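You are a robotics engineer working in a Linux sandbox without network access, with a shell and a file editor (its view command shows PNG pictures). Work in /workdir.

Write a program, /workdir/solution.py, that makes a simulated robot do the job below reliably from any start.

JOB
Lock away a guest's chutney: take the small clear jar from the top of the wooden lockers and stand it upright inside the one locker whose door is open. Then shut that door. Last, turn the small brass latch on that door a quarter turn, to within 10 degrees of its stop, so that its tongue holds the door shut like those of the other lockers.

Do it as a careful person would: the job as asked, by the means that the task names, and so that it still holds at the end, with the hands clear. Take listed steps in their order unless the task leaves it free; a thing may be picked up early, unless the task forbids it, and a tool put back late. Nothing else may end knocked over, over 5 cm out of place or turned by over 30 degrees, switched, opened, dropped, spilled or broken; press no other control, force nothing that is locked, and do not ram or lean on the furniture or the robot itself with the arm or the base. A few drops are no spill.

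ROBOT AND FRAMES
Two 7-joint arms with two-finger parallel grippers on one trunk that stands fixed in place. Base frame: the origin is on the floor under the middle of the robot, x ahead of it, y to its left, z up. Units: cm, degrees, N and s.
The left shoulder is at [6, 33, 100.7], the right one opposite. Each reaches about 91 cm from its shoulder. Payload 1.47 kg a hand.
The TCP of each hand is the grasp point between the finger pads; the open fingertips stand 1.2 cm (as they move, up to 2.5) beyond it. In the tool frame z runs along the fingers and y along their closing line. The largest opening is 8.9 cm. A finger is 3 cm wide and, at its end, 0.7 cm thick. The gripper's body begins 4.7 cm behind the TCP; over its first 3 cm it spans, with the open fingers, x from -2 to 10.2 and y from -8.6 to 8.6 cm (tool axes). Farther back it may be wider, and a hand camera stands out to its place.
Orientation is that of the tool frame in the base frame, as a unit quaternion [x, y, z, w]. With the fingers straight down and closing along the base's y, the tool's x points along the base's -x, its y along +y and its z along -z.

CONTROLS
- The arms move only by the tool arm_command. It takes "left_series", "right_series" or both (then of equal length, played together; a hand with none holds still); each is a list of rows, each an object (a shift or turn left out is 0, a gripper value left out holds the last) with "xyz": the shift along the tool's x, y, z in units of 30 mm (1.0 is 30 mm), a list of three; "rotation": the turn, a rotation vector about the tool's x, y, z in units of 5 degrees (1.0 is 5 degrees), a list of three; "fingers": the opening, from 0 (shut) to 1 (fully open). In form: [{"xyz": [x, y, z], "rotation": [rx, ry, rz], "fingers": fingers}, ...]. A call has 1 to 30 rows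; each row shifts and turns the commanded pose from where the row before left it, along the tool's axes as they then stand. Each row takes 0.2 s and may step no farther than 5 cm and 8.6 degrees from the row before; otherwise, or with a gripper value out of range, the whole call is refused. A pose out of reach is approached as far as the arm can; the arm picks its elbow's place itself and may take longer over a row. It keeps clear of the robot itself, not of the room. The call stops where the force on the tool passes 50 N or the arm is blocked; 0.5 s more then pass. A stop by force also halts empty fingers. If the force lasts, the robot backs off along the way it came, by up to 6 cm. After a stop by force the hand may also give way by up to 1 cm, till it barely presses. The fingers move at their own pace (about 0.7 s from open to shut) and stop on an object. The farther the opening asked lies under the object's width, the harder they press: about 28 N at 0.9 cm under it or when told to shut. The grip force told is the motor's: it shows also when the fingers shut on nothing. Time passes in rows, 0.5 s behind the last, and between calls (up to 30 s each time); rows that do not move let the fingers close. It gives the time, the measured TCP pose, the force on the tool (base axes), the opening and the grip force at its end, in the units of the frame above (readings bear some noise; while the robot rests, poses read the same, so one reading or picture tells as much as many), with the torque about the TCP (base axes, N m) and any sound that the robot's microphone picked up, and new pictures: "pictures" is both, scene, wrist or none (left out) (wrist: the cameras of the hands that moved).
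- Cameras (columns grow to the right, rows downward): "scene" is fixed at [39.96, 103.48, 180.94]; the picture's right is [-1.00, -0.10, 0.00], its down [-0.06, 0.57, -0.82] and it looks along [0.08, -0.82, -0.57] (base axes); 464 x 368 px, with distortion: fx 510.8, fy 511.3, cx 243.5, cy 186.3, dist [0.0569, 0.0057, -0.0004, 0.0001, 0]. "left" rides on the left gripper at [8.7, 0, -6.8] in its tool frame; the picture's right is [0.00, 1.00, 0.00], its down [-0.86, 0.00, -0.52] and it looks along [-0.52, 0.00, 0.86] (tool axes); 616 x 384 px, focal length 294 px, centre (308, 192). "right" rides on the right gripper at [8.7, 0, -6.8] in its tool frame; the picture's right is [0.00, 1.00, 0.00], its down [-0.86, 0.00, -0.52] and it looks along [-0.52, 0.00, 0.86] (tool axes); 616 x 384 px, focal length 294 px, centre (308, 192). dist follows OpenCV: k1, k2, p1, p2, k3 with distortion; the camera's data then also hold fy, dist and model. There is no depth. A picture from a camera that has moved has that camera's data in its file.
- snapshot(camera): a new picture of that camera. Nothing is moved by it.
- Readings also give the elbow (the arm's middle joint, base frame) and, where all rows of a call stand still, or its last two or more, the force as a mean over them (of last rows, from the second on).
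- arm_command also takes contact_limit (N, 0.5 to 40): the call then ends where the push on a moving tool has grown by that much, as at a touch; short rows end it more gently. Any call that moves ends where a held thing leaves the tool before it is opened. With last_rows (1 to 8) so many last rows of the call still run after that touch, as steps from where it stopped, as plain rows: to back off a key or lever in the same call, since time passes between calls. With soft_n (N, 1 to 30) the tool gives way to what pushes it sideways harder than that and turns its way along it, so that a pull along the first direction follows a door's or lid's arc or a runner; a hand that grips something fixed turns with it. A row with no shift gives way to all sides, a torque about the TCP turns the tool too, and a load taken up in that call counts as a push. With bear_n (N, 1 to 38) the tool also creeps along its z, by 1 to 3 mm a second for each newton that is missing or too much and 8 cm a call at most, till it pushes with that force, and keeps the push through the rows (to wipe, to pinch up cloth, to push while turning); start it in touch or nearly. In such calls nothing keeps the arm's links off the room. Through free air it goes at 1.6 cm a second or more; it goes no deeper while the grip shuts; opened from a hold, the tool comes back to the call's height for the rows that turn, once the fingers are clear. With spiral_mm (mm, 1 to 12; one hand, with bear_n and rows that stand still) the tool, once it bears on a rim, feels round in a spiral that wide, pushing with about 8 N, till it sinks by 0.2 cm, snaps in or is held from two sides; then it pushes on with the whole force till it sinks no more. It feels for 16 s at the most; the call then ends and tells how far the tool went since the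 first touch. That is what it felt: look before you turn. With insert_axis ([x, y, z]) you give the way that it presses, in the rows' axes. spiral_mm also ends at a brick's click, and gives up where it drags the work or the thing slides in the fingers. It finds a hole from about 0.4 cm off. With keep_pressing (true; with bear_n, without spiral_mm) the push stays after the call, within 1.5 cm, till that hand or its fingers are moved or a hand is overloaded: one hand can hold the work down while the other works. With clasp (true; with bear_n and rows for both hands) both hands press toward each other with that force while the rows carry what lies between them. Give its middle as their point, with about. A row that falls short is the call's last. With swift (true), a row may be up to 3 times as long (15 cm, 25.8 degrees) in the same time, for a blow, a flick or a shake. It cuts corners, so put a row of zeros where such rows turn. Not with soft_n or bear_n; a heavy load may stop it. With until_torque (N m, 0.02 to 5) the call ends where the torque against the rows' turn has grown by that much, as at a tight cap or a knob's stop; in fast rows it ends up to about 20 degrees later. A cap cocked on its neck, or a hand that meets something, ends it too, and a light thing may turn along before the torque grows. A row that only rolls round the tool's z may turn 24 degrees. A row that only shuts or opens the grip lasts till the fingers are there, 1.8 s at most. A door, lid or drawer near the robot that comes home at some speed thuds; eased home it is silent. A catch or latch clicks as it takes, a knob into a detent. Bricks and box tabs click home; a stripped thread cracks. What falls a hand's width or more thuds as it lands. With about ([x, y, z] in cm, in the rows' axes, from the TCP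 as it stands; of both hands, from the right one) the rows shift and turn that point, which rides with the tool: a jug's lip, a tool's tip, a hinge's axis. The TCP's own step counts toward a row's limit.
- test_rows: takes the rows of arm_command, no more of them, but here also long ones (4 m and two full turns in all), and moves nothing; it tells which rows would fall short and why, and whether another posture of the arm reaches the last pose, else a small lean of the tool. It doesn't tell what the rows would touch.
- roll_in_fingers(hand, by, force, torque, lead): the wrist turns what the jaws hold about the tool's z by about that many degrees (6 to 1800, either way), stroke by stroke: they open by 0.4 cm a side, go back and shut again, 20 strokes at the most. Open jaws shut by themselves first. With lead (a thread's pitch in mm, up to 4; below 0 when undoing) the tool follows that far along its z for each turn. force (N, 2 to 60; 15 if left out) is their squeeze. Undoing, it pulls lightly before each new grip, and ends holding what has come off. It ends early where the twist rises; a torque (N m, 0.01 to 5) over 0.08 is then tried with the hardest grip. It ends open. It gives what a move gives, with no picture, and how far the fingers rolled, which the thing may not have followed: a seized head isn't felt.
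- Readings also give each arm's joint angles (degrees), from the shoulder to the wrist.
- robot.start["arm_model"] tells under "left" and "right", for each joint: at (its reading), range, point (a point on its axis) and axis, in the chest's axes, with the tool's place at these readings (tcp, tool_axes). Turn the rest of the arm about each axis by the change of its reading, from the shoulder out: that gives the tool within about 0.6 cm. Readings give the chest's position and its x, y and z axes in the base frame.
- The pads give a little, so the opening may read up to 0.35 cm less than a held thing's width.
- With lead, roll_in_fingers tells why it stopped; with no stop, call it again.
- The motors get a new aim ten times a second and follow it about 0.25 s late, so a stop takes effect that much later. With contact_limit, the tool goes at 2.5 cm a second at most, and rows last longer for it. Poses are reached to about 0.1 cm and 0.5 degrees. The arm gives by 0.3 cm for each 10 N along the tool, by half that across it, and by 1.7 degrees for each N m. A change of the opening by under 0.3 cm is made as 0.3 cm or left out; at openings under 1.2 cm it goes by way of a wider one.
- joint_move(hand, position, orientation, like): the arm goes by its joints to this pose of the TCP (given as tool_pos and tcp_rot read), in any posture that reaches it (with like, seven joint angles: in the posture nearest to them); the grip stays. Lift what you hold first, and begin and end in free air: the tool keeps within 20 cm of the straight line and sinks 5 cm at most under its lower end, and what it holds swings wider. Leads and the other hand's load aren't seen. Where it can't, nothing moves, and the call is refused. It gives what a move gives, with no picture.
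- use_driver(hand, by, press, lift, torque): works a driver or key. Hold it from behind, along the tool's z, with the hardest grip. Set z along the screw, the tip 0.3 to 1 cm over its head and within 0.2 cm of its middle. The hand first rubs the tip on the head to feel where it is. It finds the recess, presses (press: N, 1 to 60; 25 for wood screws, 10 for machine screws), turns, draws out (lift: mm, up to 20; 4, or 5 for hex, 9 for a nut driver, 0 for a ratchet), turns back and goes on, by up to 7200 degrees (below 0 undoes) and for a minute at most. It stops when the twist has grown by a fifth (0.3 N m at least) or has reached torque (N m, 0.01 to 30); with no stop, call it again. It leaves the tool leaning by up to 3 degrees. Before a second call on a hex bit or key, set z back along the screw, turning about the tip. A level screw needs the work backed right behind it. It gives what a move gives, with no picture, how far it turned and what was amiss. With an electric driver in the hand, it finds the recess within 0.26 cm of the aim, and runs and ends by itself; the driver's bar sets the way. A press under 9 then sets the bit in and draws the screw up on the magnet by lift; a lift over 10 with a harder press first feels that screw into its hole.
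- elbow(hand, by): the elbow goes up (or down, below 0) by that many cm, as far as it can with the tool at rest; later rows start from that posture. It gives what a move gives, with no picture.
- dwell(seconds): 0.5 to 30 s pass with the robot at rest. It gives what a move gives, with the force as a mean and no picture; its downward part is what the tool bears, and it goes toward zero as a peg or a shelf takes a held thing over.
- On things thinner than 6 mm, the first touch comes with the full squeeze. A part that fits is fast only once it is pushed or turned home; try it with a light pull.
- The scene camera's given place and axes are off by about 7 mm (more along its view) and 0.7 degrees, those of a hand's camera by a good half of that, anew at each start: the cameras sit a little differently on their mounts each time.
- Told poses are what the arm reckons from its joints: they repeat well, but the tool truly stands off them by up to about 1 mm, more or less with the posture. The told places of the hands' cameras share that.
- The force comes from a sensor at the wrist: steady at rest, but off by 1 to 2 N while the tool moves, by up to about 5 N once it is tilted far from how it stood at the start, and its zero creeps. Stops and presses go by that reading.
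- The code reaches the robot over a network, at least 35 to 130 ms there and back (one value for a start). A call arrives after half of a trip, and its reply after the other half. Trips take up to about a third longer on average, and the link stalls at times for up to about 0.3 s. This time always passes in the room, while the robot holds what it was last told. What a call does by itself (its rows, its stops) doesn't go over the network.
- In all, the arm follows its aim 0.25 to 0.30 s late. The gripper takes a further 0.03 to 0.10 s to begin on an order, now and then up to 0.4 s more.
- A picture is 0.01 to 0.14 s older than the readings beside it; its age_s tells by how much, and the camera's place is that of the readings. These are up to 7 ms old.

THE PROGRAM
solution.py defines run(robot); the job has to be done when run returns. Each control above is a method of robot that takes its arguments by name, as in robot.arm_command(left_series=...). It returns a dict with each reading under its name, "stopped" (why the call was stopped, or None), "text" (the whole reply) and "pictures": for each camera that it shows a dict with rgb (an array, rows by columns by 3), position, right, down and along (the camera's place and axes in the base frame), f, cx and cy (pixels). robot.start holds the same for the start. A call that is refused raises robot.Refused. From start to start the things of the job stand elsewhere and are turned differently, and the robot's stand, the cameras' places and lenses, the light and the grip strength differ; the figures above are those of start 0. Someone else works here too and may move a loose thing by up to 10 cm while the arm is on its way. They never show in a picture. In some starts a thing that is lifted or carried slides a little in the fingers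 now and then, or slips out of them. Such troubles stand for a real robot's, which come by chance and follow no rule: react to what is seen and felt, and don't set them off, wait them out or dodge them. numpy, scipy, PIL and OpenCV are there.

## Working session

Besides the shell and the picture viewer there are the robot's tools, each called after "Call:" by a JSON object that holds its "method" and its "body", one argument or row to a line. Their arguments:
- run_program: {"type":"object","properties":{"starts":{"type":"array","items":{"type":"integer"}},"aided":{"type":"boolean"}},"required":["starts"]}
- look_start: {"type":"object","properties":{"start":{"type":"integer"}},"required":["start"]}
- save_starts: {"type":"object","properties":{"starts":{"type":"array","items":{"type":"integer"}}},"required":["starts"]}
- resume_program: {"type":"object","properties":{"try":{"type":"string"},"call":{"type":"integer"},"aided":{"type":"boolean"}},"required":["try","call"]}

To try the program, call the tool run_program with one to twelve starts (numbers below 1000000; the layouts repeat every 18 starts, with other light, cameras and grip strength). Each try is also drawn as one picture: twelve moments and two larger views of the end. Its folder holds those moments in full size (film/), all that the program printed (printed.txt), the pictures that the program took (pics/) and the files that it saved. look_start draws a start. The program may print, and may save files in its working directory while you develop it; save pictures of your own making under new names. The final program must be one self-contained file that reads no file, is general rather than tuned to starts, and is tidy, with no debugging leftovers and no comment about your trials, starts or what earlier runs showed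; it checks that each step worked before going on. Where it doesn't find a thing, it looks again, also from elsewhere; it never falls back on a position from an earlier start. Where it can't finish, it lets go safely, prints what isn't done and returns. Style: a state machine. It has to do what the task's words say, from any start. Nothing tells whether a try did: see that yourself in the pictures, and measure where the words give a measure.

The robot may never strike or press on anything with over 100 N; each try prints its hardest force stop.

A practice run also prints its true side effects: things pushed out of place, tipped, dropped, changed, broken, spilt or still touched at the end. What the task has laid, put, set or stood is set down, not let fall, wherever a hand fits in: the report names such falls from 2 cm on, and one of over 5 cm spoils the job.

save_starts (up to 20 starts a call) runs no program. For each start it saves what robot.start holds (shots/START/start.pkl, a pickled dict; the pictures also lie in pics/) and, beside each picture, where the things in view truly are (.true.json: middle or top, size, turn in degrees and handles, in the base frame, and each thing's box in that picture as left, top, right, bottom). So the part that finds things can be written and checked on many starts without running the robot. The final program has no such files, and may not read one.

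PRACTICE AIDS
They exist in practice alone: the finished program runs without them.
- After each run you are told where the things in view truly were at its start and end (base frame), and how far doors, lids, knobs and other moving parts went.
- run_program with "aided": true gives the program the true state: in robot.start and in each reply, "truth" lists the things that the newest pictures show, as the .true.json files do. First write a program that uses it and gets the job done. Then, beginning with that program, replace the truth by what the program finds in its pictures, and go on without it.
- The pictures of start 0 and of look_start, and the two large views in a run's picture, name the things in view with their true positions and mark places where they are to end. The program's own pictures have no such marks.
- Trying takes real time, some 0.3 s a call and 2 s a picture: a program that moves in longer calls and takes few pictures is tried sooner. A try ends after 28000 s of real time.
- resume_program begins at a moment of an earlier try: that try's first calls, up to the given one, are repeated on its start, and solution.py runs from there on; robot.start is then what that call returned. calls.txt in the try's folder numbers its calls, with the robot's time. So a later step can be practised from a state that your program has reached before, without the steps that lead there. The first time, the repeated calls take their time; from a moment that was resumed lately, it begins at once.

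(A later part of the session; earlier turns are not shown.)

```bash
cd /workdir; cat src/f_job.py
```

```text
class State(Enum):
    SURVEY = "find the lockers and their open door"
    SEEK = "find the jar"
    FETCH = "take the jar"
    CARRY = "carry the jar"
    SET_DOWN = "set the jar down"
    SHUT = "shut the door"
    LATCH = "turn the latch"
    CLEAR = "take the hands away"
    DONE = "stop"


class Job:
    """The state machine. Each state does one step, checks it, and names the next; a setback leads to an earlier one."""

    AFTER_SETBACK = {State.SURVEY: State.SURVEY, State.SEEK: State.SEEK, State.FETCH: State.SEEK, State.CARRY: State.SEEK,
                     State.SET_DOWN: State.SEEK, State.SHUT: State.SHUT, State.LATCH: State.SHUT, State.CLEAR: State.CLEAR}
    PATIENCE = 7

    def __init__(self, robot):
        self.body, self.rng = Body(robot), np.random.default_rng(0)
        self.views = [self.body.view(camera, robot.start["pictures"][camera]) for camera in CAMERAS]
        self.lockers = self.jar = self.tin = None
        self.hand, self.space, self.choices = HANDS[0], None, None      # of the plan under way
        self.grip, self.legs = BY_WALL, []      # how the jar is held, and the legs still to go with it
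        self.trail, self.sag = [], 0.0          # the poses that it has come through, and how far it has slid down
        self.to_do = ["the jar is not in the locker", "the door is not shut", "the latch is not turned"]

    def run(self):
        state, setbacks = State.SURVEY, Counter()
        while state is not State.DONE:
            try:
                state = getattr(self, state.name.lower())()
            except (Setback, self.body.robot.Refused) as setback:
                print(f"Setback in trying to {state.value}: {setback}.")
                setbacks[state] += 1
                if not self.let_go() or setbacks[State.CLEAR] > 1:
                    state = State.DONE
                else:
                    state = self.AFTER_SETBACK[state] if setbacks[state] < self.PATIENCE else State.CLEAR
        print("Not done: " + "; ".join(self.to_do) + "." if self.to_do else "Done: the jar is locked away.")

    # The states.

    def survey(self):
        views, self.views = self.views or self.glance_around(), []
        self.body.mounts.update({camera: np.zeros(6) for camera in CAMERAS})
        lockers = fit_lockers(guess_lockers(views, self.rng), views, (24, 14, 8, 5, 3))
        whole, door = agreement(lockers, views)
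        if whole < 0.4 or door < 0.35:
            raise Setback(f"only {whole:.0%} of their outline and {door:.0%} of the door's match the pictures")
        self.lockers, self.views = lockers, views
        print(f"Lockers at ({lockers.x:.1f}, {lockers.y:.1f}), turned {lockers.yaw:.1f}; door {lockers.bay + 1} is open by {lockers.swing:.0f}.")
        return State.SEEK

    def seek(self):
        inside = (12, self.lockers.middle, SHELF_Z + 6)
        looks = [((14, -20, 109), 0), ((14, -30, 109), -35), ((14, -20, 109), 35), ((8, -62, 109), 0), (inside, 20), (inside, 0)]
        if self.jar is not None and self.jar[2] == SHELF_Z:
            looks.reverse()
        views, self.views = self.views or self.look(), []
        seen = self.note_things(views)
        settled = seen and self.tin is not None
        for target, heading in looks:
            if not settled and self.take_up(look_task(target, heading), WIDEST):
                settled = seen = self.note_things(self.look()) or seen
        if not seen:
            print("The jar is seen upright neither on the lockers nor in the open one.")
            return State.CLEAR
        print(f"Jar upright at {self.jar[:2].round(1)} {'on the lockers' if self.jar[2] == TOP_Z else 'in the locker'}.")
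        if self.jar[2] == TOP_Z or self.jar[0] < 8:
            return State.FETCH
        self.to_do = self.to_do[-2:]
        return State.SHUT

    def fetch(self):
        ways = [(stow_task, BY_WALL), (stow_task, BY_WALL_NARROWLY), (shift_task, BY_LID), (shift_task, BY_WALL_NARROWLY)]
        if self.jar[2] == SHELF_Z:
            ways = [(deepen_task, BY_WALL_NARROWLY), (deepen_task, BY_LID)]
        for need, (task, self.grip) in product((1.2, 0.5), ways):
            if self.take_up(task(self.grip, self.jar, self.things()), self.grip.opening, need):
                break
        else:
            raise Setback("no clear way to it was found")
        for step in range(APPROACH_STEPS + 1):
            was = self.jar
            if not self.note_things([self.body.view(self.hand)] if step else self.look()):
                raise Setback("it isn't seen where it was")
            if np.linalg.norm(self.jar - was) > (0.8 if step else 2.5):
                raise Setback(f"it is {np.linalg.norm(self.jar - was):.1f} cm from where it was")
            space = replace(self.space, things=self.things())
            _, approach, lift, *rest = task(self.grip, self.jar, self.things()).legs(space, self.choices)
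            if step < APPROACH_STEPS:
                self.check([replace(approach, poses=approach.poses[:, step:]), lift, *rest])
                self.go(approach.poses[0, step])
        self.body.grip(self.hand, 0)
        if abs(self.body.opening(self.hand) - self.grip.width) > 0.9:
            raise Setback(f"the fingers shut to {self.body.opening(self.hand):.1f} cm")
        self.legs = [replace(lift, space=rest[0].space), *rest]
        self.trail, self.sag = [lift.poses[0, -1]], 0.0
        return State.CARRY

    def carry(self):
        while self.legs[0].space.jar is not None:
            poses = self.legs.pop(0).poses[0]
            self.go(raised(poses, np.where(poses[:, 2] > TOP_Z, self.sag, max(0.0, self.sag - 1))), step=4.5)
            self.trail.extend(poses)
            foot, _ = self.see_hold()
            if self.sag > 1.5 and level_under(foot) == TOP_Z:
                raise Setback(f"it has slid down {self.sag:.1f} cm in the fingers")
        return State.SET_DOWN

    def set_down(self):
        self.lower()
        for leg in self.legs[1:]:
            self.go(raised(leg.poses[0], self.sag))
            self.views.append(self.body.view(self.hand))
        return State.SEEK

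    def shut(self):
        if not any(self.take_up(shut_task(), 0.0, need) for need in (1.2, 0.5)):
            raise Setback("no clear way behind it was found")
        _, behind, arc, leave = shut_legs(self.space, self.choices)
        home = arc.poses[0, -1]
        try:
            self.go(np.vstack([behind.poses[0], arc.poses[0, arc.swings > 4]]), step=1.0)
            touched = self.touch(home + [1.5, 0, 0, 0, 0, 0], 6.0)
        finally:
            self.note_door()
        short = home[0] - self.where()[0]
        if not touched or short > 1.0:
            raise Setback(f"it stopped {short:.1f} cm short of its frame" if touched else "it wasn't felt to meet its frame")
        x, y, _ = self.lockers.to_base([-short, 0, 0])      # the touch tells better than the pictures where the front is
        self.lockers = replace(self.lockers, x=x, y=y, swing=0.0)
        DBG("   short", round(short, 2))
        self.go(leave.poses[0])
        self.to_do = self.to_do[-1:]
        return State.LATCH

    def latch(self):
        pivot = np.array([self.lockers.hinge[1] + LATCH_Y, LATCH_Z])
        if not any(self.take_up(latch_task(pivot), LATCH_OPENING, need) for need in (1.2, 0.5)):
            raise Setback("no clear way to it was found")
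        pivot, turned = self.see_latch(pivot)
        self.go(along(self.latch_pose(pivot, turned), -3.0), step=1.0)
        pivot, turned = self.see_latch(pivot)
        if self.touch(self.latch_pose(pivot, turned), 6.0):
            raise Setback("the fingers met something on their way to its wing")
        at_rest = self.body.feel(self.hand)
        self.body.grip(self.hand, 0)
        if not 0.3 < self.body.opening(self.hand) < 1.1:
            raise Setback(f"the fingers shut to {self.body.opening(self.hand):.1f} cm")
        self.twist(pivot, turned, at_rest)
        self.body.grip(self.hand, LATCH_OPENING)
        self.go(along(self.where(), -self.choices[0, 2]), step=1.0)
        _, turned = self.see_latch(pivot)
        if turned < 84:
            raise Setback(f"it is turned by {turned} degrees only")
        self.to_do = []
        return State.CLEAR

    def clear(self):
        if self.space is not None:
            self.back_off(self.hand)
            self.park(self.hand)
        return State.DONE

    # Looking.

    def look(self):
        return [self.body.view(camera) for camera in ("scene", self.hand)]

    def glance_around(self):
        """New pictures from all cameras, those of the hands from a little elsewhere."""
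        for hand, side in zip(HANDS, (1, -1)):
            position, axes = self.body.pose(hand)
            inward = unit((self.body.arms[hand].point[0] - position) * [1, 1, 0])
            self.body.slide(hand, position + 3 * inward + 3 * UP, turn_z(15 * side) @ axes, contact_limit=6.0)
        return [self.body.view(camera) for camera in CAMERAS]

    def note_things(self, views):
        """Note where the jar and the tin stand. Gives whether the jar was seen."""
        jar, tin = find_jar(self.lockers, views), find_tin(self.lockers, views)
        self.jar, self.tin = self.jar if jar is None else jar, self.tin if tin is None else tin
        return jar is not None

    def note_door(self):
        """The door has swung at least as far as the fingertips have pushed it."""
        x, y, _ = along(self.where(), 2.4)[:3] - self.lockers.hinge
        self.lockers = replace(self.lockers, swing=np.clip(np.degrees(np.arctan2(-x, -y)), 0, self.lockers.swing))

    def things(self, with_jar=False):
        known = [(self.tin, TIN_RADIUS, TIN_HEIGHT), (self.jar if with_jar else None, JAR_RADIUS, JAR_HEIGHT)]
        return tuple((*place, radius + 0.3, height) for place, radius, height in known if place is not None)

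    def see_hold(self):
        """Where the foot of the jar in the hand is, and whether its lid was seen. Notes how far it has slid down."""
        if not self.body.holds(self.hand, 4.0):
            raise Setback("it is no longer in the hand")
        gripped = raised(along(self.where(), GRIP_DEPTH), -self.grip.height(self.choices[0, 1]))[:3]
        view = self.body.view(self.hand)
        sights = [fit_lid(view, self.lockers.to_base(gripped - UP * drop), 3.0) for drop in (self.sag, 2.0, 4.0, 6.0)]
        foot, fit = max(sights, key=lambda sight: sight[1])
        DBG("   hold", self.where()[:3], self.lockers.from_base(foot) - gripped, round(float(fit), 2), self.body.opening(self.hand))
        if fit < 0.5:
            return gripped - UP * self.sag, False
        self.sag = max(0.0, gripped[2] - foot[2])
        return self.lockers.from_base(foot), True

    def see_latch(self, pivot):
        sight = find_latch(self.lockers, self.body.view(self.hand), pivot)
        if sight is None:
            raise Setback("it isn't seen on the door")
        return sight

    # Handling.

    def where(self):
        return self.lockers.hand_pose(*self.body.pose(self.hand))

    def go(self, poses, step=2.0):
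        self.body.move(self.hand, *self.lockers.tool_pose(poses), step)

    def touch(self, pose, force):
        """Creep toward a pose. Gives whether the hand met something."""
        return bool(self.body.slide(self.hand, *self.lockers.tool_pose(pose), step=0.25, contact_limit=force))

    def lower(self):
        """Lower the held jar till it stands, and open the hand."""
        touched = False
        for _ in range(4):
            foot, seen = self.see_hold()
            level = level_under(foot)
            if level is None:
                break
            self.jar = np.array([*foot[:2], level])
            if touched and (foot[2] < level + 0.6 or not seen):
                self.body.grip(self.hand, self.grip.opening)
                self.trail = []
                return
            touched = self.touch(raised(self.where(), min(level - foot[2], 0) - 1.2), 3.0)
        raise Setback("it doesn't come to stand")

    def latch_pose(self, pivot, turned):
        tilt, flipped, _ = self.choices.T
        return latch_poses(pivot, [turned], tilt, flipped)[0, 0]

    def twist(self, pivot, turned, at_rest):
        """Turn the gripped latch in strides till it resists, each time giving way to the force on the hand."""
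        resisted = 0
        while turned < 100 and resisted < (3 if turned < 88 else 1):
            stride = 14 if turned < 75 and not resisted else 5
            (before, after), (_, axes) = self.lockers.tool_pose([self.latch_pose(pivot, turned + k) for k in (0, stride)])
            relief = ARM_GIVE * (self.body.feel(self.hand) - at_rest)
            position = self.body.pose(self.hand)[0] + relief + after - before
            resisted = resisted + 1 if self.body.slide(self.hand, position, axes, step=stride / 12, until_torque=0.2) else 0
            turned += stride

    def let_go(self):
        """After a setback: put down what the hand holds, open it and draw it back. Gives whether that worked."""
        if self.space is None:
            return True
        try:
            if self.trail and self.body.holds(self.hand, 4.0):
                while self.trail and level_under(self.see_hold()[0]) is None:
                    self.go(raised(np.array(self.trail[:-4:-1]), self.sag))
                    del self.trail[-3:]
                self.lower()
        except (Setback, self.body.robot.Refused) as setback:
            print(f"Setback in putting the jar back: {setback}.")
            if self.body.holds(self.hand, 4.0):
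                return False
        try:
            self.trail, self.views = [], []
            if self.body.opening(self.hand) > 0.3:
                self.body.grip(self.hand, self.body.opening(self.hand) + 2.0)
            self.note_things(self.look())
            self.back_off(self.hand, least=5.0)
        except (Setback, self.body.robot.Refused) as setback:
            print(f"Setback in drawing back: {setback}.")
            return False
        return True

    # Getting about.

    def check(self, legs):
        gap, cost, _ = rehearse(self.body.arms[self.hand], self.body.joints(self.hand)[None], legs)
        if np.isinf(cost[0]) or gap[0] < 0.2:
            raise Setback("the way on isn't clear")

    def surroundings(self, hand):
        """The space for free moves of one arm, with the other as it stands."""
        return Space(self.lockers, self.things(with_jar=True), self.body.shape(other(hand)), self.body.opening(hand), wary=True, berth=6.0)

    def back_off(self, hand, least=0.0):
        """Draw a hand back by that much at least, and on into the open."""
        pose = self.lockers.hand_pose(*self.body.pose(hand))
        poses, _ = way_out(self.body.arms[hand], self.body.joints(hand), pose, self.surroundings(hand), self.rng, least)
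        if len(poses) > 1:
            self.body.move(hand, *self.lockers.tool_pose(poses[1:]), step=1.5)

    def travel(self, hand, goal):
        """Bring an arm to a posture: by its joints through the open, the last of the way in straight lines. Gives whether it got there."""
        arm, space = self.body.arms[hand], self.surroundings(hand)
        poses, gate = way_out(arm, goal, self.lockers.hand_pose(*(part[0] for part in arm.tool(goal[None]))), space, self.rng)
        for berth in (space.berth, space.berth, space.berth / 2, 0.0):
            self.back_off(hand)
            way = route(arm, replace(space, berth=berth), self.body.joints(hand), gate, self.rng)
            DBG("   route", hand, berth, way and len(way), space.clearance(arm, np.array([self.body.joints(hand), gate, goal])))
            if way and self.body.travel(hand, way):
                if len(poses) > 1:
                    self.body.move(hand, *self.lockers.tool_pose(poses[-2::-1]))
                return True
        return False

    def park(self, hand):
        rest = rest_posture(self.body.arms[hand], self.lockers, self.body.joints(hand))
        if np.abs(rest - self.body.joints(hand)).max() > 8 and not self.travel(hand, rest):
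            raise Setback(f"no way to park the {hand} arm was found")

    def take_up(self, task, opening, need=1.2):
        """Plan a task for either arm, park the other, and go to its first pose. Gives whether that could be done."""
        self.back_off(self.hand)
        plans = []
        for hand, arm in self.body.arms.items():
            idle = other(hand)
            rest = rest_posture(self.body.arms[idle], self.lockers, self.body.joints(idle))
            space = Space(self.lockers, self.things(), self.body.shape(idle, rest))
            plans += [(plan, space) for plan in search(arm, self.body.joints(hand), space, task, self.rng, need)[:9:4]]
        for plan, space in sorted(plans, key=lambda pair: pair[0].cost):
            DBG("   plan", plan.arm.hand, plan.choices, plan.q, round(plan.cost, 1), round(plan.clearance, 1))
            self.park(other(plan.arm.hand))
            self.hand, self.space, self.choices = plan.arm.hand, space, plan.choices[None]
            self.set_fingers(min(opening, self.body.opening(self.hand)))
            if self.travel(self.hand, plan.q):
                self.set_fingers(opening)
                self.check(task.legs(space, self.choices))
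                return True
        return False

    def set_fingers(self, opening):
        """Bring the empty fingers to an opening."""
        if abs(self.body.opening(self.hand) - opening) > 0.3:
            self.body.grip(self.hand, opening)
        if abs(self.body.opening(self.hand) - opening) > 0.8:
            raise Setback("something is in the fingers' way")


def run(robot):
    Job(robot).run()
```

```bash
cd /workdir; cat src/e_body.py
```

```text
class Body:
    """The robot's controls, with its latest readings."""

    def __init__(self, robot):
        self.robot, self.reading = robot, robot.start
        self.arms = {hand: Arm(robot.start, hand) for hand in HANDS}
        self.mounts = {camera: np.zeros(6) for camera in CAMERAS}

    def call(self, control, **arguments):
        self.reading = getattr(self.robot, control)(**arguments)
        return self.reading

    def joints(self, hand):
        return np.array(self.reading[f"{hand}_joint angles"], float)

    def pose(self, hand):
        return np.array(self.reading[f"{hand}_tool_pos"], float), Rotation.from_quat(self.reading[f"{hand}_tcp_rot"]).as_matrix()

    def opening(self, hand):
        return float(self.reading[f"{hand}_opening"])

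    def shape(self, hand, q=None):
        """Centres and radii of the balls that cover an arm."""
        q = self.joints(hand) if q is None else q
        centres, radii = self.arms[hand].balls(q[None], np.vstack([PALM, finger_balls(self.opening(hand))]))
        return centres[0], radii

    def view(self, camera, picture=None):
        """A new picture from a camera, or the one given, with the robot as it now stands."""
        picture = picture or self.robot.snapshot(camera=camera)["pictures"][camera]
        balls = [np.concatenate(part) for part in zip(*(self.shape(hand) for hand in HANDS))]
        wide_open = camera in HANDS and self.opening(camera) > WIDEST - 0.1
        return View(camera, picture, self.mounts, balls, self.pose(camera) if wide_open else None)

    def feel(self, hand):
        """The force on the resting tool."""
        reply = self.call("dwell", seconds=0.5)
        return np.array(reply.get(f"{hand}_mean force", reply[f"{hand}_contact_force"]), float)

    def grip(self, hand, opening):
        self.call("arm_command", **{f"{hand}_series": [{"fingers": min(1.0, opening / WIDEST)}] + [{}] * 3})

    def holds(self, hand, least):
        """Whether something that wide is between the fingers. A grip that has gone slack is shut anew."""
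        if self.opening(hand) > least and self.reading[f"{hand}_grasp_force"] < 8:
            self.grip(hand, 0)
        return self.opening(hand) > least

    def slide(self, hand, positions, axes, step=2.0, **options):
        """Move the tool in straight lines through poses. Gives why it was stopped, or None."""
        at, facing = self.pose(hand)
        rows = []
        for position, new in zip(np.reshape(positions, (-1, 3)), np.reshape(axes, (-1, 3, 3))):
            turn = Rotation.from_matrix(facing.T @ new).as_rotvec()
            count = max(1, int(np.ceil(max(np.linalg.norm(position - at) / step, np.degrees(np.linalg.norm(turn)) / min(2.5 * step, 8)))))
            for k in range(count):
                now = facing @ Rotation.from_rotvec(turn * k / count).as_matrix()
                rows.append({"xyz": ((position - at) @ now / count / 3).tolist(), "rotation": (np.degrees(turn) / count / 5).tolist()})
            at, facing = position, new
        for k in range(0, len(rows), 30):
            stopped = self.call("arm_command", **{f"{hand}_series": rows[k:k + 30]}, **options)["stopped"]
            if stopped:
                return stopped
        return None

    def move(self, hand, positions, axes, step=2.0):
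        """Slide through free air, and check that the tool got there."""
        stopped = self.slide(hand, positions, axes, step)
        missed = np.linalg.norm(self.pose(hand)[0] - np.reshape(positions, (-1, 3))[-1])
        if stopped or missed > 1.0:
            raise Setback(f"the {hand} hand ended {missed:.1f} cm short ({stopped or 'out of reach'})")

    def travel(self, hand, postures):
        """Follow a route in joint moves so short that the arm keeps to it. Gives whether it did."""
        arm = self.arms[hand]
        for a, b in zip(postures, postures[1:]):
            run = np.linalg.norm(np.diff(arm.tool(np.linspace(a, b, 9))[0], axis=0), axis=1).sum()
            for q in line(a, b, 1 + int(max(np.abs(b - a).max() / 28, run / 15))):
                position, axes = (part[0] for part in arm.tool(q[None]))
                try:
                    stopped = self.call("joint_move", hand=hand, position=position.tolist(), like=q.tolist(),
                                        orientation=Rotation.from_matrix(axes).as_quat().tolist())["stopped"]
                except self.robot.Refused:
                    stopped = self.slide(hand, *arm.tool(line(self.joints(hand), q, 4)), step=3.0)
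                if stopped:
                    raise Setback(f"the {hand} arm was {stopped}")
                if np.abs(self.joints(hand) - q).max() > 20:
                    return False
        return True
```

```bash
cd /workdir; cat src/a_geometry.py src/b_planning.py
```

```text
"""Lock away the chutney: jar into the open locker, door shut, latch turned.

Units are cm, degrees, N and s. The lockers' frame has its origin on the floor under the hinge of
the leftmost doors, X into the lockers, Y to the left as one faces them, and Z up. A hand pose in
that frame is [x, y, z, heading, pitch, roll]: pitch tips the fingers down, and at no roll the
hand's camera is on top.
"""
from collections import Counter
from dataclasses import dataclass, replace
from enum import Enum
from itertools import product

import cv2
import numpy as np
from scipy.optimize import least_squares
from scipy.spatial.transform import Rotation

HANDS = ("left", "right")
CAMERAS = ("scene", *HANDS)
WIDEST = 8.9
ARM_GIVE = 0.01     # cm for each N across the tool, reckoned low
UP = np.array([0.0, 0.0, 1.0])

# The furniture, in the lockers' frame. Boxes are (x0, x1, y0, y1, z0, z1).
TOP_Z, SHELF_Z, WALL_X, BAY, ROW = 105.6, 73.6, 27.2, 30.0, 32.0
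CARCASS = (2.1, 26.3, -90.6, 0.9, 8.0, TOP_Z)
PLINTH = (5.3, 26.3, -90.1, -0.3, 0.0, 8.0)
KEY_CHEST = (13.4, 27.2, -84.4, -43.2, 110.0, 147.4)
DOOR = (0.2, 1.85, -29.55, -0.1, 73.1, 104.6)
LABEL = (0.1, 0.2, -19.2, -10.5, 100.7, 103.8)
LATCH_Y, LATCH_Z = -26.8, 92.6
WING = (-2.15, -0.1, -0.33, 0.33, -1.5, 1.5)
ROSE_RADIUS = 1.12
JAR_RADIUS, JAR_HEIGHT = 3.1, 9.8
LID_RADIUS, LID_HEIGHT = 2.61, 1.9
TIN_RADIUS, TIN_HEIGHT = 3.6, 11.0
# The rest of the room, drawn large: the low furniture beside the lockers, all behind the robot, and the notice.
ROOM = ((-60, WALL_X, -300, -95, 0, 100), (-300, -72, -300, 300, 0, 90), (-300, -118, -300, 300, 0, 300),
        (24.5, WALL_X, -36, -1, 140, 200))

# The robot's table, mast and head, in the base frame.
TRUNK = ((-15, 18, -46, 46, 0, 74), (-13, -7, -3, 3, 74, 146), (-13, 7, -9, 9, 144, 162))

# The left arm, held straight up, as rods (link, end, end); an end is (x, y, z, radius) from the shoulder.
ARM_RODS = (
    (0, (0, 0, -22, 5.0), (0, 0, 0, 5.0)), (0, (0, -4, 0, 5.0), (0, -7, 0, 5.0)),
    (1, (0, -8, 0, 5.2), (0, -8, 12, 5.2)), (1, (0, -3, 12, 5.0), (0, 0, 17, 4.8)),
    (2, (0, 0, 20, 4.7), (5.2, -1.5, 29.3, 4.9)), (2, (5.2, 2, 29.3, 4.8), (5.2, 5, 29.3, 4.8)),
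    (3, (5.2, 7.5, 29.3, 4.8), (-2.5, 7, 39.5, 4.7)), (3, (-2.5, 3, 39.5, 4.7), (-2.5, 0, 39.5, 4.7)),
    (3, (-2.5, 0, 43, 4.5), (-2.5, 0, 47, 4.4)),
    (4, (-2.5, 2, 50, 4.3), (-2.5, 6, 56, 4.1)), (4, (-2.5, 6, 60, 4.2), (-2.5, 6, 63.5, 4.4)),
    (5, (-2.5, 2, 63.5, 4.4), (-2.5, -1.5, 63.5, 4.4)), (5, (-6.5, 0, 63, 4.4), (-10.4, 0, 62.5, 4.6)),
    (5, (-10.1, 0, 66.5, 4.2), (-6.5, 0, 66.5, 4.0)),
)
# The gripper's body as balls (x, y, z, radius) in the tool frame.
CAMERA, CAMERA_DIP = (8.7, 0.0, -6.8), 31.0
FINGER = (-1.47, 1.46, 4.44, 5.22, -4.0, 1.1)
PALM = (
    (0, -3.2, -6.8, 2.7), (0, 0, -6.8, 2.6), (0, 3.2, -6.8, 2.7), (0, -2.2, -10, 3.4), (0, 2.2, -10, 3.4),
    (0, -1.5, -13, 4.0), (0, 1.5, -13, 4.0), (0, 0, -17, 4.2), (0, -4.2, -16.7, 1.4), (0, 4.2, -16.7, 1.4),
    (9.3, 0, -8.1, 2.2), (6, 0, -10.3, 1.4), (-3.8, 0, -10, 2.5),
)

# How far a hand's camera, and the scene's, may sit off its told place: shifts and turns in its own axes.
MOUNT_PLAY = (0.25, 0.25, 0.5, 0.25, 0.25, 0.25), (0.4, 0.4, 0.8, 0.4, 0.4, 0.4)


class Setback(Exception):
    """A step didn't work out; the message says what was seen."""


def other(hand):
    return HANDS[hand == HANDS[0]]


def unit(v):
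    v = np.asarray(v, float)
    return v / np.linalg.norm(v, axis=-1, keepdims=True)


def turn_z(degrees):
    """Rotation matrices about z, for an angle or an array of them."""
    a = np.radians(degrees)
    c, s, o = np.cos(a), np.sin(a), np.zeros_like(a)
    return np.stack([c, -s, o, s, c, o, o, o, o + 1], -1).reshape(np.shape(a) + (3, 3))


def hand_axes(heading, pitch, roll):
    """The tool's axes, as columns, for arrays of angles."""
    p = np.radians(pitch)
    c, s, o = np.cos(p), np.sin(p), np.zeros_like(p)
    tipped = np.stack([s, o, c, o, o - 1, o, c, o, -s], -1).reshape(np.shape(p) + (3, 3))
    return turn_z(heading) @ tipped @ turn_z(roll)


def hand_angles(axes):
    """Heading, pitch and roll for the tool's axes."""
    heading, pitch = np.degrees(np.arctan2(axes[..., 1, 2], axes[..., 0, 2])), np.degrees(np.arcsin(-axes[..., 2, 2].clip(-1, 1)))
    rolled = np.swapaxes(hand_axes(heading, pitch, 0 * pitch), -1, -2) @ axes
    return columns(heading, pitch, np.degrees(np.arctan2(rolled[..., 1, 0], rolled[..., 0, 0])))


def columns(*values):
    """Numbers and equally long arrays side by side."""
    return np.stack(np.broadcast_arrays(*values), -1).astype(float)


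def finger_balls(opening):
    """Both fingers at this opening as balls in the tool frame: first the knuckles, then the pads."""
    y = opening / 2
    lead = 2.45 - 1.25 * (opening / 8.9) ** 3
    half = [(0, y * 0.75 + 4.2, -3.9 - 0.3 * opening, 1.3), (0, y + 2.2, lead - 5.7, 1.4),
            (0, y + 0.6, lead - 3.4, 1.6), (0, y + 0.4, lead - 1.1, 1.2)]
    return np.array([(x, side * y, z, r) for x, y, z, r in half for side in (-1, 1)])


@dataclass(frozen=True)
class Lockers:
    """Where the lockers stand, which bay of the top row is open, and how far its door has swung."""
    x: float
    y: float
    yaw: float
    bay: int = 0
    swing: float = 0.0

    @property
    def hinge(self):
        return np.array([0.0, -BAY * self.bay, 0.0])

    @property
    def middle(self):
        """The Y of the open locker's middle."""
        return self.hinge[1] - 14.8

    def to_base(self, points):
        return np.asarray(points) @ turn_z(self.yaw).T + [self.x, self.y, 0.0]

    def from_base(self, points):
        return (np.asarray(points) - [self.x, self.y, 0.0]) @ turn_z(self.yaw)

    def on_door(self, points):
        """Points given from the hinge of a shut door, in the lockers' frame as the open door stands."""
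        return np.asarray(points) @ turn_z(-self.swing).T + self.hinge

    def tool_pose(self, poses):
        """The TCP and the tool's axes in the base frame, for hand poses in the lockers' frame."""
        poses = np.asarray(poses, float)
        return self.to_base(poses[..., :3]), hand_axes(poses[..., 3] + self.yaw, poses[..., 4], poses[..., 5])

    def hand_pose(self, position, axes):
        return np.r_[self.from_base(position), hand_angles(turn_z(-self.yaw) @ axes)]


def level_under(foot):
    """The height of the top or the shelf on which a jar with its foot there would come to stand; or None."""
    x, y, z = foot
    if x > CARCASS[0] + 2.5 and CARCASS[2] + 3 < y < CARCASS[3] - 3:
        return next((level for level in (TOP_Z, SHELF_Z) if z > level - 2), None)
    return None


class Arm:
    """Kinematics of one arm, for many postures at once."""

    def __init__(self, start, hand):
        model = start["arm_model"][hand]
        chest, origin = np.array(start["chest axes"], float).T, np.array(start["chest position"], float)
        self.hand = hand
        self.home, self.range = np.array(model["at"], float), np.array(model["range"], float)
        self.point = np.array(model["point"]) @ chest.T + origin
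        self.axis = unit(model["axis"]) @ chest.T
        self.tcp = chest @ model["tcp"] + origin
        self.tool_axes = Rotation.from_matrix(chest @ np.array(model["tool_axes"]).T).as_matrix()
        self.skew = np.cross(np.eye(3), self.axis[:, None])
        rot, shift = (a[0] for a in self.links(np.zeros((1, 7))))
        mirror = np.array([1, 1 if hand == "left" else -1, 1])
        links, balls = [], []
        for link, a, b in ARM_RODS:
            a, b = np.array(a, float), np.array(b, float)
            for ball in np.linspace(a, b, 1 + int(np.ceil(np.linalg.norm(b[:3] - a[:3]) / 4.5))):
                links.append(link)
                balls.append([*rot[link].T @ (self.point[0] + mirror * ball[:3] - shift[link]), ball[3]])
        self.ball_link, self.link_balls = np.array(links), np.array(balls)

    def links(self, q):
        """Each link's rotation and shift from where it stood at the start."""
        angle = np.radians(q - self.home)[..., None, None]
        own = np.eye(3) + np.sin(angle) * self.skew + (1 - np.cos(angle)) * (self.skew @ self.skew)
        offset = self.point - np.einsum("njab,jb->nja", own, self.point)
        rot, shift = [own[:, 0]], [offset[:, 0]]
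        for j in range(1, 7):
            shift.append(shift[-1] + np.einsum("nab,nb->na", rot[-1], offset[:, j]))
            rot.append(rot[-1] @ own[:, j])
        return np.stack(rot, 1), np.stack(shift, 1)

    def tool(self, q):
        rot, shift = self.links(q)
        return rot[:, 6] @ self.tcp + shift[:, 6], rot[:, 6] @ self.tool_axes

    def balls(self, q, in_hand):
        """Centres and radii of the balls that cover the arm, followed by those given in the tool frame."""
        rot, shift = self.links(q)
        parts = [self.link_balls[self.ball_link == j, :3] for j in range(6)]
        parts.append(in_hand[:, :3] @ self.tool_axes.T + self.tcp)
        centres = [part @ rot[:, j].transpose(0, 2, 1) + shift[:, j, None] for j, part in enumerate(parts)]
        return np.concatenate(centres, 1), np.r_[self.link_balls[:, 3], in_hand[:, 3]]

    def reach(self, q, position, axes, rounds):
        """Move postures to tool poses by least joint motion, as the robot does; also gives what is missed."""
        for left in range(rounds, -1, -1):
            rot, shift = self.links(q)
            tcp = rot[:, 6] @ self.tcp + shift[:, 6]
            twist = Rotation.from_matrix(axes @ (rot[:, 6] @ self.tool_axes).transpose(0, 2, 1)).as_rotvec()
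            error = np.hstack([position - tcp, 30 * twist])
            if not left:
                return q, np.linalg.norm(error, axis=1)
            axis = np.einsum("njab,jb->nja", rot, self.axis)
            lever = tcp[:, None] - np.einsum("njab,jb->nja", rot, self.point) - shift
            jac = np.concatenate([np.cross(axis, lever), 30 * axis], 2)
            pull = np.linalg.solve(jac.transpose(0, 2, 1) @ jac + 0.5 * np.eye(6), error[..., None])
            step = np.degrees(jac @ pull)[..., 0]
            step *= np.minimum(1, 30 / (np.abs(step).max(1, keepdims=True) + 1e-9))
            q = np.clip(q + step, *self.range.T)


def box_distance(points, boxes):
    """Distance from each point to the nearest of some boxes that lie along the axes."""
    x, y, z = (np.ascontiguousarray(points[..., i], np.float32) for i in range(3))
    nearest = np.full(x.shape, np.inf, np.float32)
    for x0, x1, y0, y1, z0, z1 in np.asarray(boxes, np.float32):
        gaps = (np.maximum(np.maximum(low - v, v - high), 0) for v, low, high in ((x, x0, x1), (y, y0, y1), (z, z0, z1)))
        np.minimum(nearest, sum(gap * gap for gap in gaps), out=nearest)
    return np.sqrt(nearest)


def ball_gap(centres, radii, others, other_radii):
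    """The least gap between two sets of balls, for each posture."""
    a, b = centres.astype(np.float32), others.astype(np.float32)
    square = (a * a).sum(-1)[..., None] + (b * b).sum(-1)[..., None, :] - 2 * a @ np.swapaxes(b, -1, -2)
    reach = (radii[:, None] + other_radii).astype(np.float32)
    return (np.sqrt(np.maximum(square, 0)) - reach).min((-1, -2))


@dataclass(frozen=True)
class Space:
    """What a moving arm has to keep clear of, and the shape of its hand."""
    lockers: Lockers
    things: tuple = ()          # (x, y, foot z, radius, height) in the lockers' frame
    other_arm: tuple = None     # centres and radii of its balls
    opening: float = 8.9
    jar: object = None          # for each candidate, how far below the pads the foot of a held jar hangs
    touching: bool = False      # the finger pads are meant to touch something
    wary: bool = False          # loose things may stand anywhere on top of the lockers
    berth: float = 0.0          # more room for the hand, which may swing wide in a joint move

    def solids(self):
        y = self.lockers.hinge[1]
        front, back, right, left, _, _ = CARCASS
        boxes = [(0, back, right, left, 0, SHELF_Z), (front, WALL_X, right, left, TOP_Z - 1.8, TOP_Z),
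                 (0, back, right, y - 28.8, 0, TOP_Z), (front, back, y - 0.9, left, 0, TOP_Z),
                 (back, WALL_X, right, left, 0, TOP_Z), (WALL_X, 200, -300, 300, 0, 300),
                 (KEY_CHEST[0] - 1.7, *KEY_CHEST[1:]), (KEY_CHEST[0] - 4.3, back, -77, -51, 112, 143), *ROOM]
        if self.wary:
            boxes.append((front, back, right, left, TOP_Z, TOP_Z + TIN_HEIGHT))
        if self.lockers.bay:
            boxes.append((0, back, y + 0.4, left, 0, TOP_Z))
        for bay in range(3):
            knobs = LATCH_Y - BAY * bay
            boxes.append((-2.6, 0, knobs - 2, knobs + 2, 0, 65 if bay == self.lockers.bay else 95))
        return boxes

    def clearance(self, arm, q, swing=None, candidates=0):
        """The least gap to the room and to the rest of the robot, for each posture."""
        fingers = finger_balls(self.opening)[:4 if self.touching else 8]
        load = [] if self.jar is None else [(0, 0, GRIP_DEPTH, JAR_RADIUS + 0.3)] * 3
        centres, radii = arm.balls(q, np.array([*PALM, *fingers, *load]))
        if load:
            centres[:, -3:, 2] += [2.6, 4.9, 7.2] - self.jar[candidates, None]
        link = np.r_[arm.ball_link, np.full(len(radii) - len(arm.ball_link), 6)]
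        moving, size = centres[:, link > 0], radii[link > 0]
        local = self.lockers.from_base(moving)
        swing = np.broadcast_to(self.lockers.swing if swing is None else swing, len(q))
        on_door = (local - self.lockers.hinge) @ turn_z(-swing)
        fittings = (-2.6, 3.4, LATCH_Y - 1.5, LATCH_Y + 1.5, 81, 94.5)
        gap = np.minimum(box_distance(local, self.solids()), box_distance(on_door, [DOOR, fittings]))
        for x, y, foot, radius, height in self.things:
            aside = np.maximum(np.hypot(local[..., 0] - x, local[..., 1] - y) - radius, 0)
            gap = np.minimum(gap, np.hypot(aside, np.maximum(np.abs(local[..., 2] - foot - height / 2) - height / 2, 0)))
        gap = (np.minimum(gap - self.berth * (link[link > 0] == 6), box_distance(moving, TRUNK) - 1.5) - size).min(1)
        for near, far in ((link <= 1, link >= 4), (link == 2, link >= 5), (link == 3, link == 6)):
            gap = np.minimum(gap, ball_gap(centres[:, near], radii[near], centres[:, far], radii[far]) - 1)
        if self.other_arm is not None:
            gap = np.minimum(gap, ball_gap(moving, size, *self.other_arm) - 2)
        return gap


@dataclass
class Leg:
    """A stretch of hand poses for many candidates, [candidate, step, 6], and the space it runs through."""
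    poses: np.ndarray
    space: Space
    swings: np.ndarray = None   # the door's angle at each step, where the hand moves it
    slack: float = 0.0          # clearance that this leg may do without


@dataclass
class Plan:
    """An arm, the posture to begin in, and the choices that shape its path."""
    arm: Arm
    q: np.ndarray
    choices: np.ndarray
    cost: float
    clearance: float


def line(a, b, steps):
    """Evenly spaced poses after a, up to b."""
    a, b = np.broadcast_arrays(a, b)
    return a[..., None, :] + np.linspace(0, 1, steps + 1)[1:, None] * (b - a)[..., None, :]


def rehearse(arm, q, legs):
    """Run postures along their legs. Gives each one's least clearance, its cost (infinite if it fails) and its end."""
    q, count = q.copy(), len(q)
    alive, least, cost = np.arange(count), np.full(count, np.inf), np.zeros(count)
    worst, steps = np.zeros(count), sum(leg.poses.shape[1] for leg in legs)
    for leg in legs:
        for k in range(leg.poses.shape[1]):
            if not len(alive):
                return least, np.full(count, np.inf), q
            new, missed = arm.reach(q[alive], *leg.space.lockers.tool_pose(leg.poses[alive, k]), rounds=3)
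            jump = np.abs(new - q[alive]).max(1)
            spare = np.minimum(new - arm.range[:, 0], arm.range[:, 1] - new).min(1)
            gap = leg.space.clearance(arm, new, None if leg.swings is None else leg.swings[k], alive) + leg.slack
            strain = (np.maximum(0, 20 - spare) / 5) ** 2 + (np.maximum(0, jump - 12) / 4) ** 2
            strain += (np.maximum(0, 50 - new[:, 3]) / 6) ** 2 + np.maximum(0, 5 - gap) ** 2
            q[alive], least[alive] = new, np.minimum(least[alive], gap)
            cost[alive] += strain / steps
            worst[alive] = np.maximum(worst[alive], strain)
            alive = alive[(missed < 0.1) & (jump < 35) & (spare > 3) & (gap > -1.0)]
    total = np.full(count, np.inf)
    total[alive] = (cost + 0.5 * worst)[alive]
    return least, total, q


def search(arm, q_now, space, task, rng, need, count=900):
    """Sample choices and postures, then refine the best. Gives the plans with enough clearance, best first."""
    low, high = np.array(task.bounds, float).T
    choices, q, cost, least = np.zeros((0, len(low))), np.zeros((0, 7)), np.zeros(0), np.zeros(0)
    for spread in (None, None, 0.2, 0.1, 0.05):
        if spread is None or not len(cost):
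            fresh = rng.uniform(low, high, (count, len(low)))
            seeds = rng.uniform([-150, -60, -150, 40, -150, -70, -150], [150, 90, 150, 150, 150, 150, 150], (count, 7))
            seeds[::5] = q_now + rng.normal(0, 15, seeds[::5].shape)
        else:
            parents = rng.integers(min(len(cost), 25), size=count // 3)
            fresh = np.clip(choices[parents] + rng.normal(0, spread, (len(parents), len(low))) * (high - low), low, high)
            seeds = q[parents] + rng.normal(0, 120 * spread, (len(parents), 7))
        first = task.legs(space, fresh)[0]
        seeds, missed = arm.reach(seeds, *first.space.lockers.tool_pose(first.poses[:, 0]), rounds=22)
        fresh, seeds = fresh[missed < 0.1], seeds[missed < 0.1]
        if not len(fresh):
            continue
        gaps, costs, _ = rehearse(arm, seeds, task.legs(space, fresh))
        costs = costs + task.liking(fresh) + np.abs(seeds - q_now).sum(1) / 200 + 10 * np.maximum(0, need - gaps)
        choices, q, cost, least = (np.concatenate(pair) for pair in ((choices, fresh), (q, seeds), (cost, costs), (least, gaps)))
        order = np.argsort(cost)[:min(40, np.isfinite(cost).sum())]
        choices, q, cost, least = choices[order], q[order], cost[order], least[order]
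    return [Plan(arm, *row) for row in zip(q, choices, cost, least) if row[3] >= need]


def route(arm, space, start, goal, rng, margin=4.0):
    """Postures between which the joints can move evenly from start to goal, or None (two trees that meet)."""
    ends = np.array([start, goal])
    end_gaps = space.clearance(arm, ends)

    def free(a, b):
        """The share of the way from a to b that is clear; the margin shrinks toward a tight start or goal."""
        q = line(a, b, 1 + int(np.linalg.norm(b - a) / 3.0))
        need = np.minimum(margin, (end_gaps - 0.3 + np.linalg.norm(q[:, None] - ends, axis=2) / 15).min(1))
        good = space.clearance(arm, q) >= need
        return 1.0 if good.all() else np.argmin(good) / len(q)

    def grow(tree, target, reach):
        near = int(np.argmin(np.linalg.norm(np.array([node for node, _ in tree]) - target, axis=1)))
        a = tree[near][0]
        b = a + (target - a) * min(1, reach / (np.linalg.norm(target - a) + 1e-9))
        share = free(a, b)
        if share > 0:
            tree.append((a + share * (b - a), near))
        return share

    def branch(tree):
        nodes, k = [], len(tree) - 1
        while k is not None:
            node, k = tree[k]
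            nodes.append(node)
        return nodes

    if free(start, goal) == 1:
        return [start, goal]
    trees = [(start, None)], [(goal, None)]
    for attempt in range(1500):
        one, other = trees[attempt % 2], trees[1 - attempt % 2]
        target = start + rng.uniform() * (goal - start) + rng.normal(0, 25 + attempt / 15, 7)
        target = np.clip(target, arm.range[:, 0] + 6, arm.range[:, 1] - 6)
        if grow(one, target, 60) > 0 and grow(other, one[-1][0], 1000) == 1:
            path = branch(trees[0])[::-1] + branch(trees[1])[1:]
            path = [path[0], *(q for a, b in zip(path, path[1:]) for q in line(a, b, 1 + int(np.linalg.norm(b - a) / 25)))]
            short = [0]
            while short[-1] < len(path) - 1:
                k = short[-1]
                short.append(next((j for j in range(len(path) - 1, k + 1, -1) if free(path[k], path[j]) == 1), k + 1))
            return [path[k] for k in short]
    return None
```

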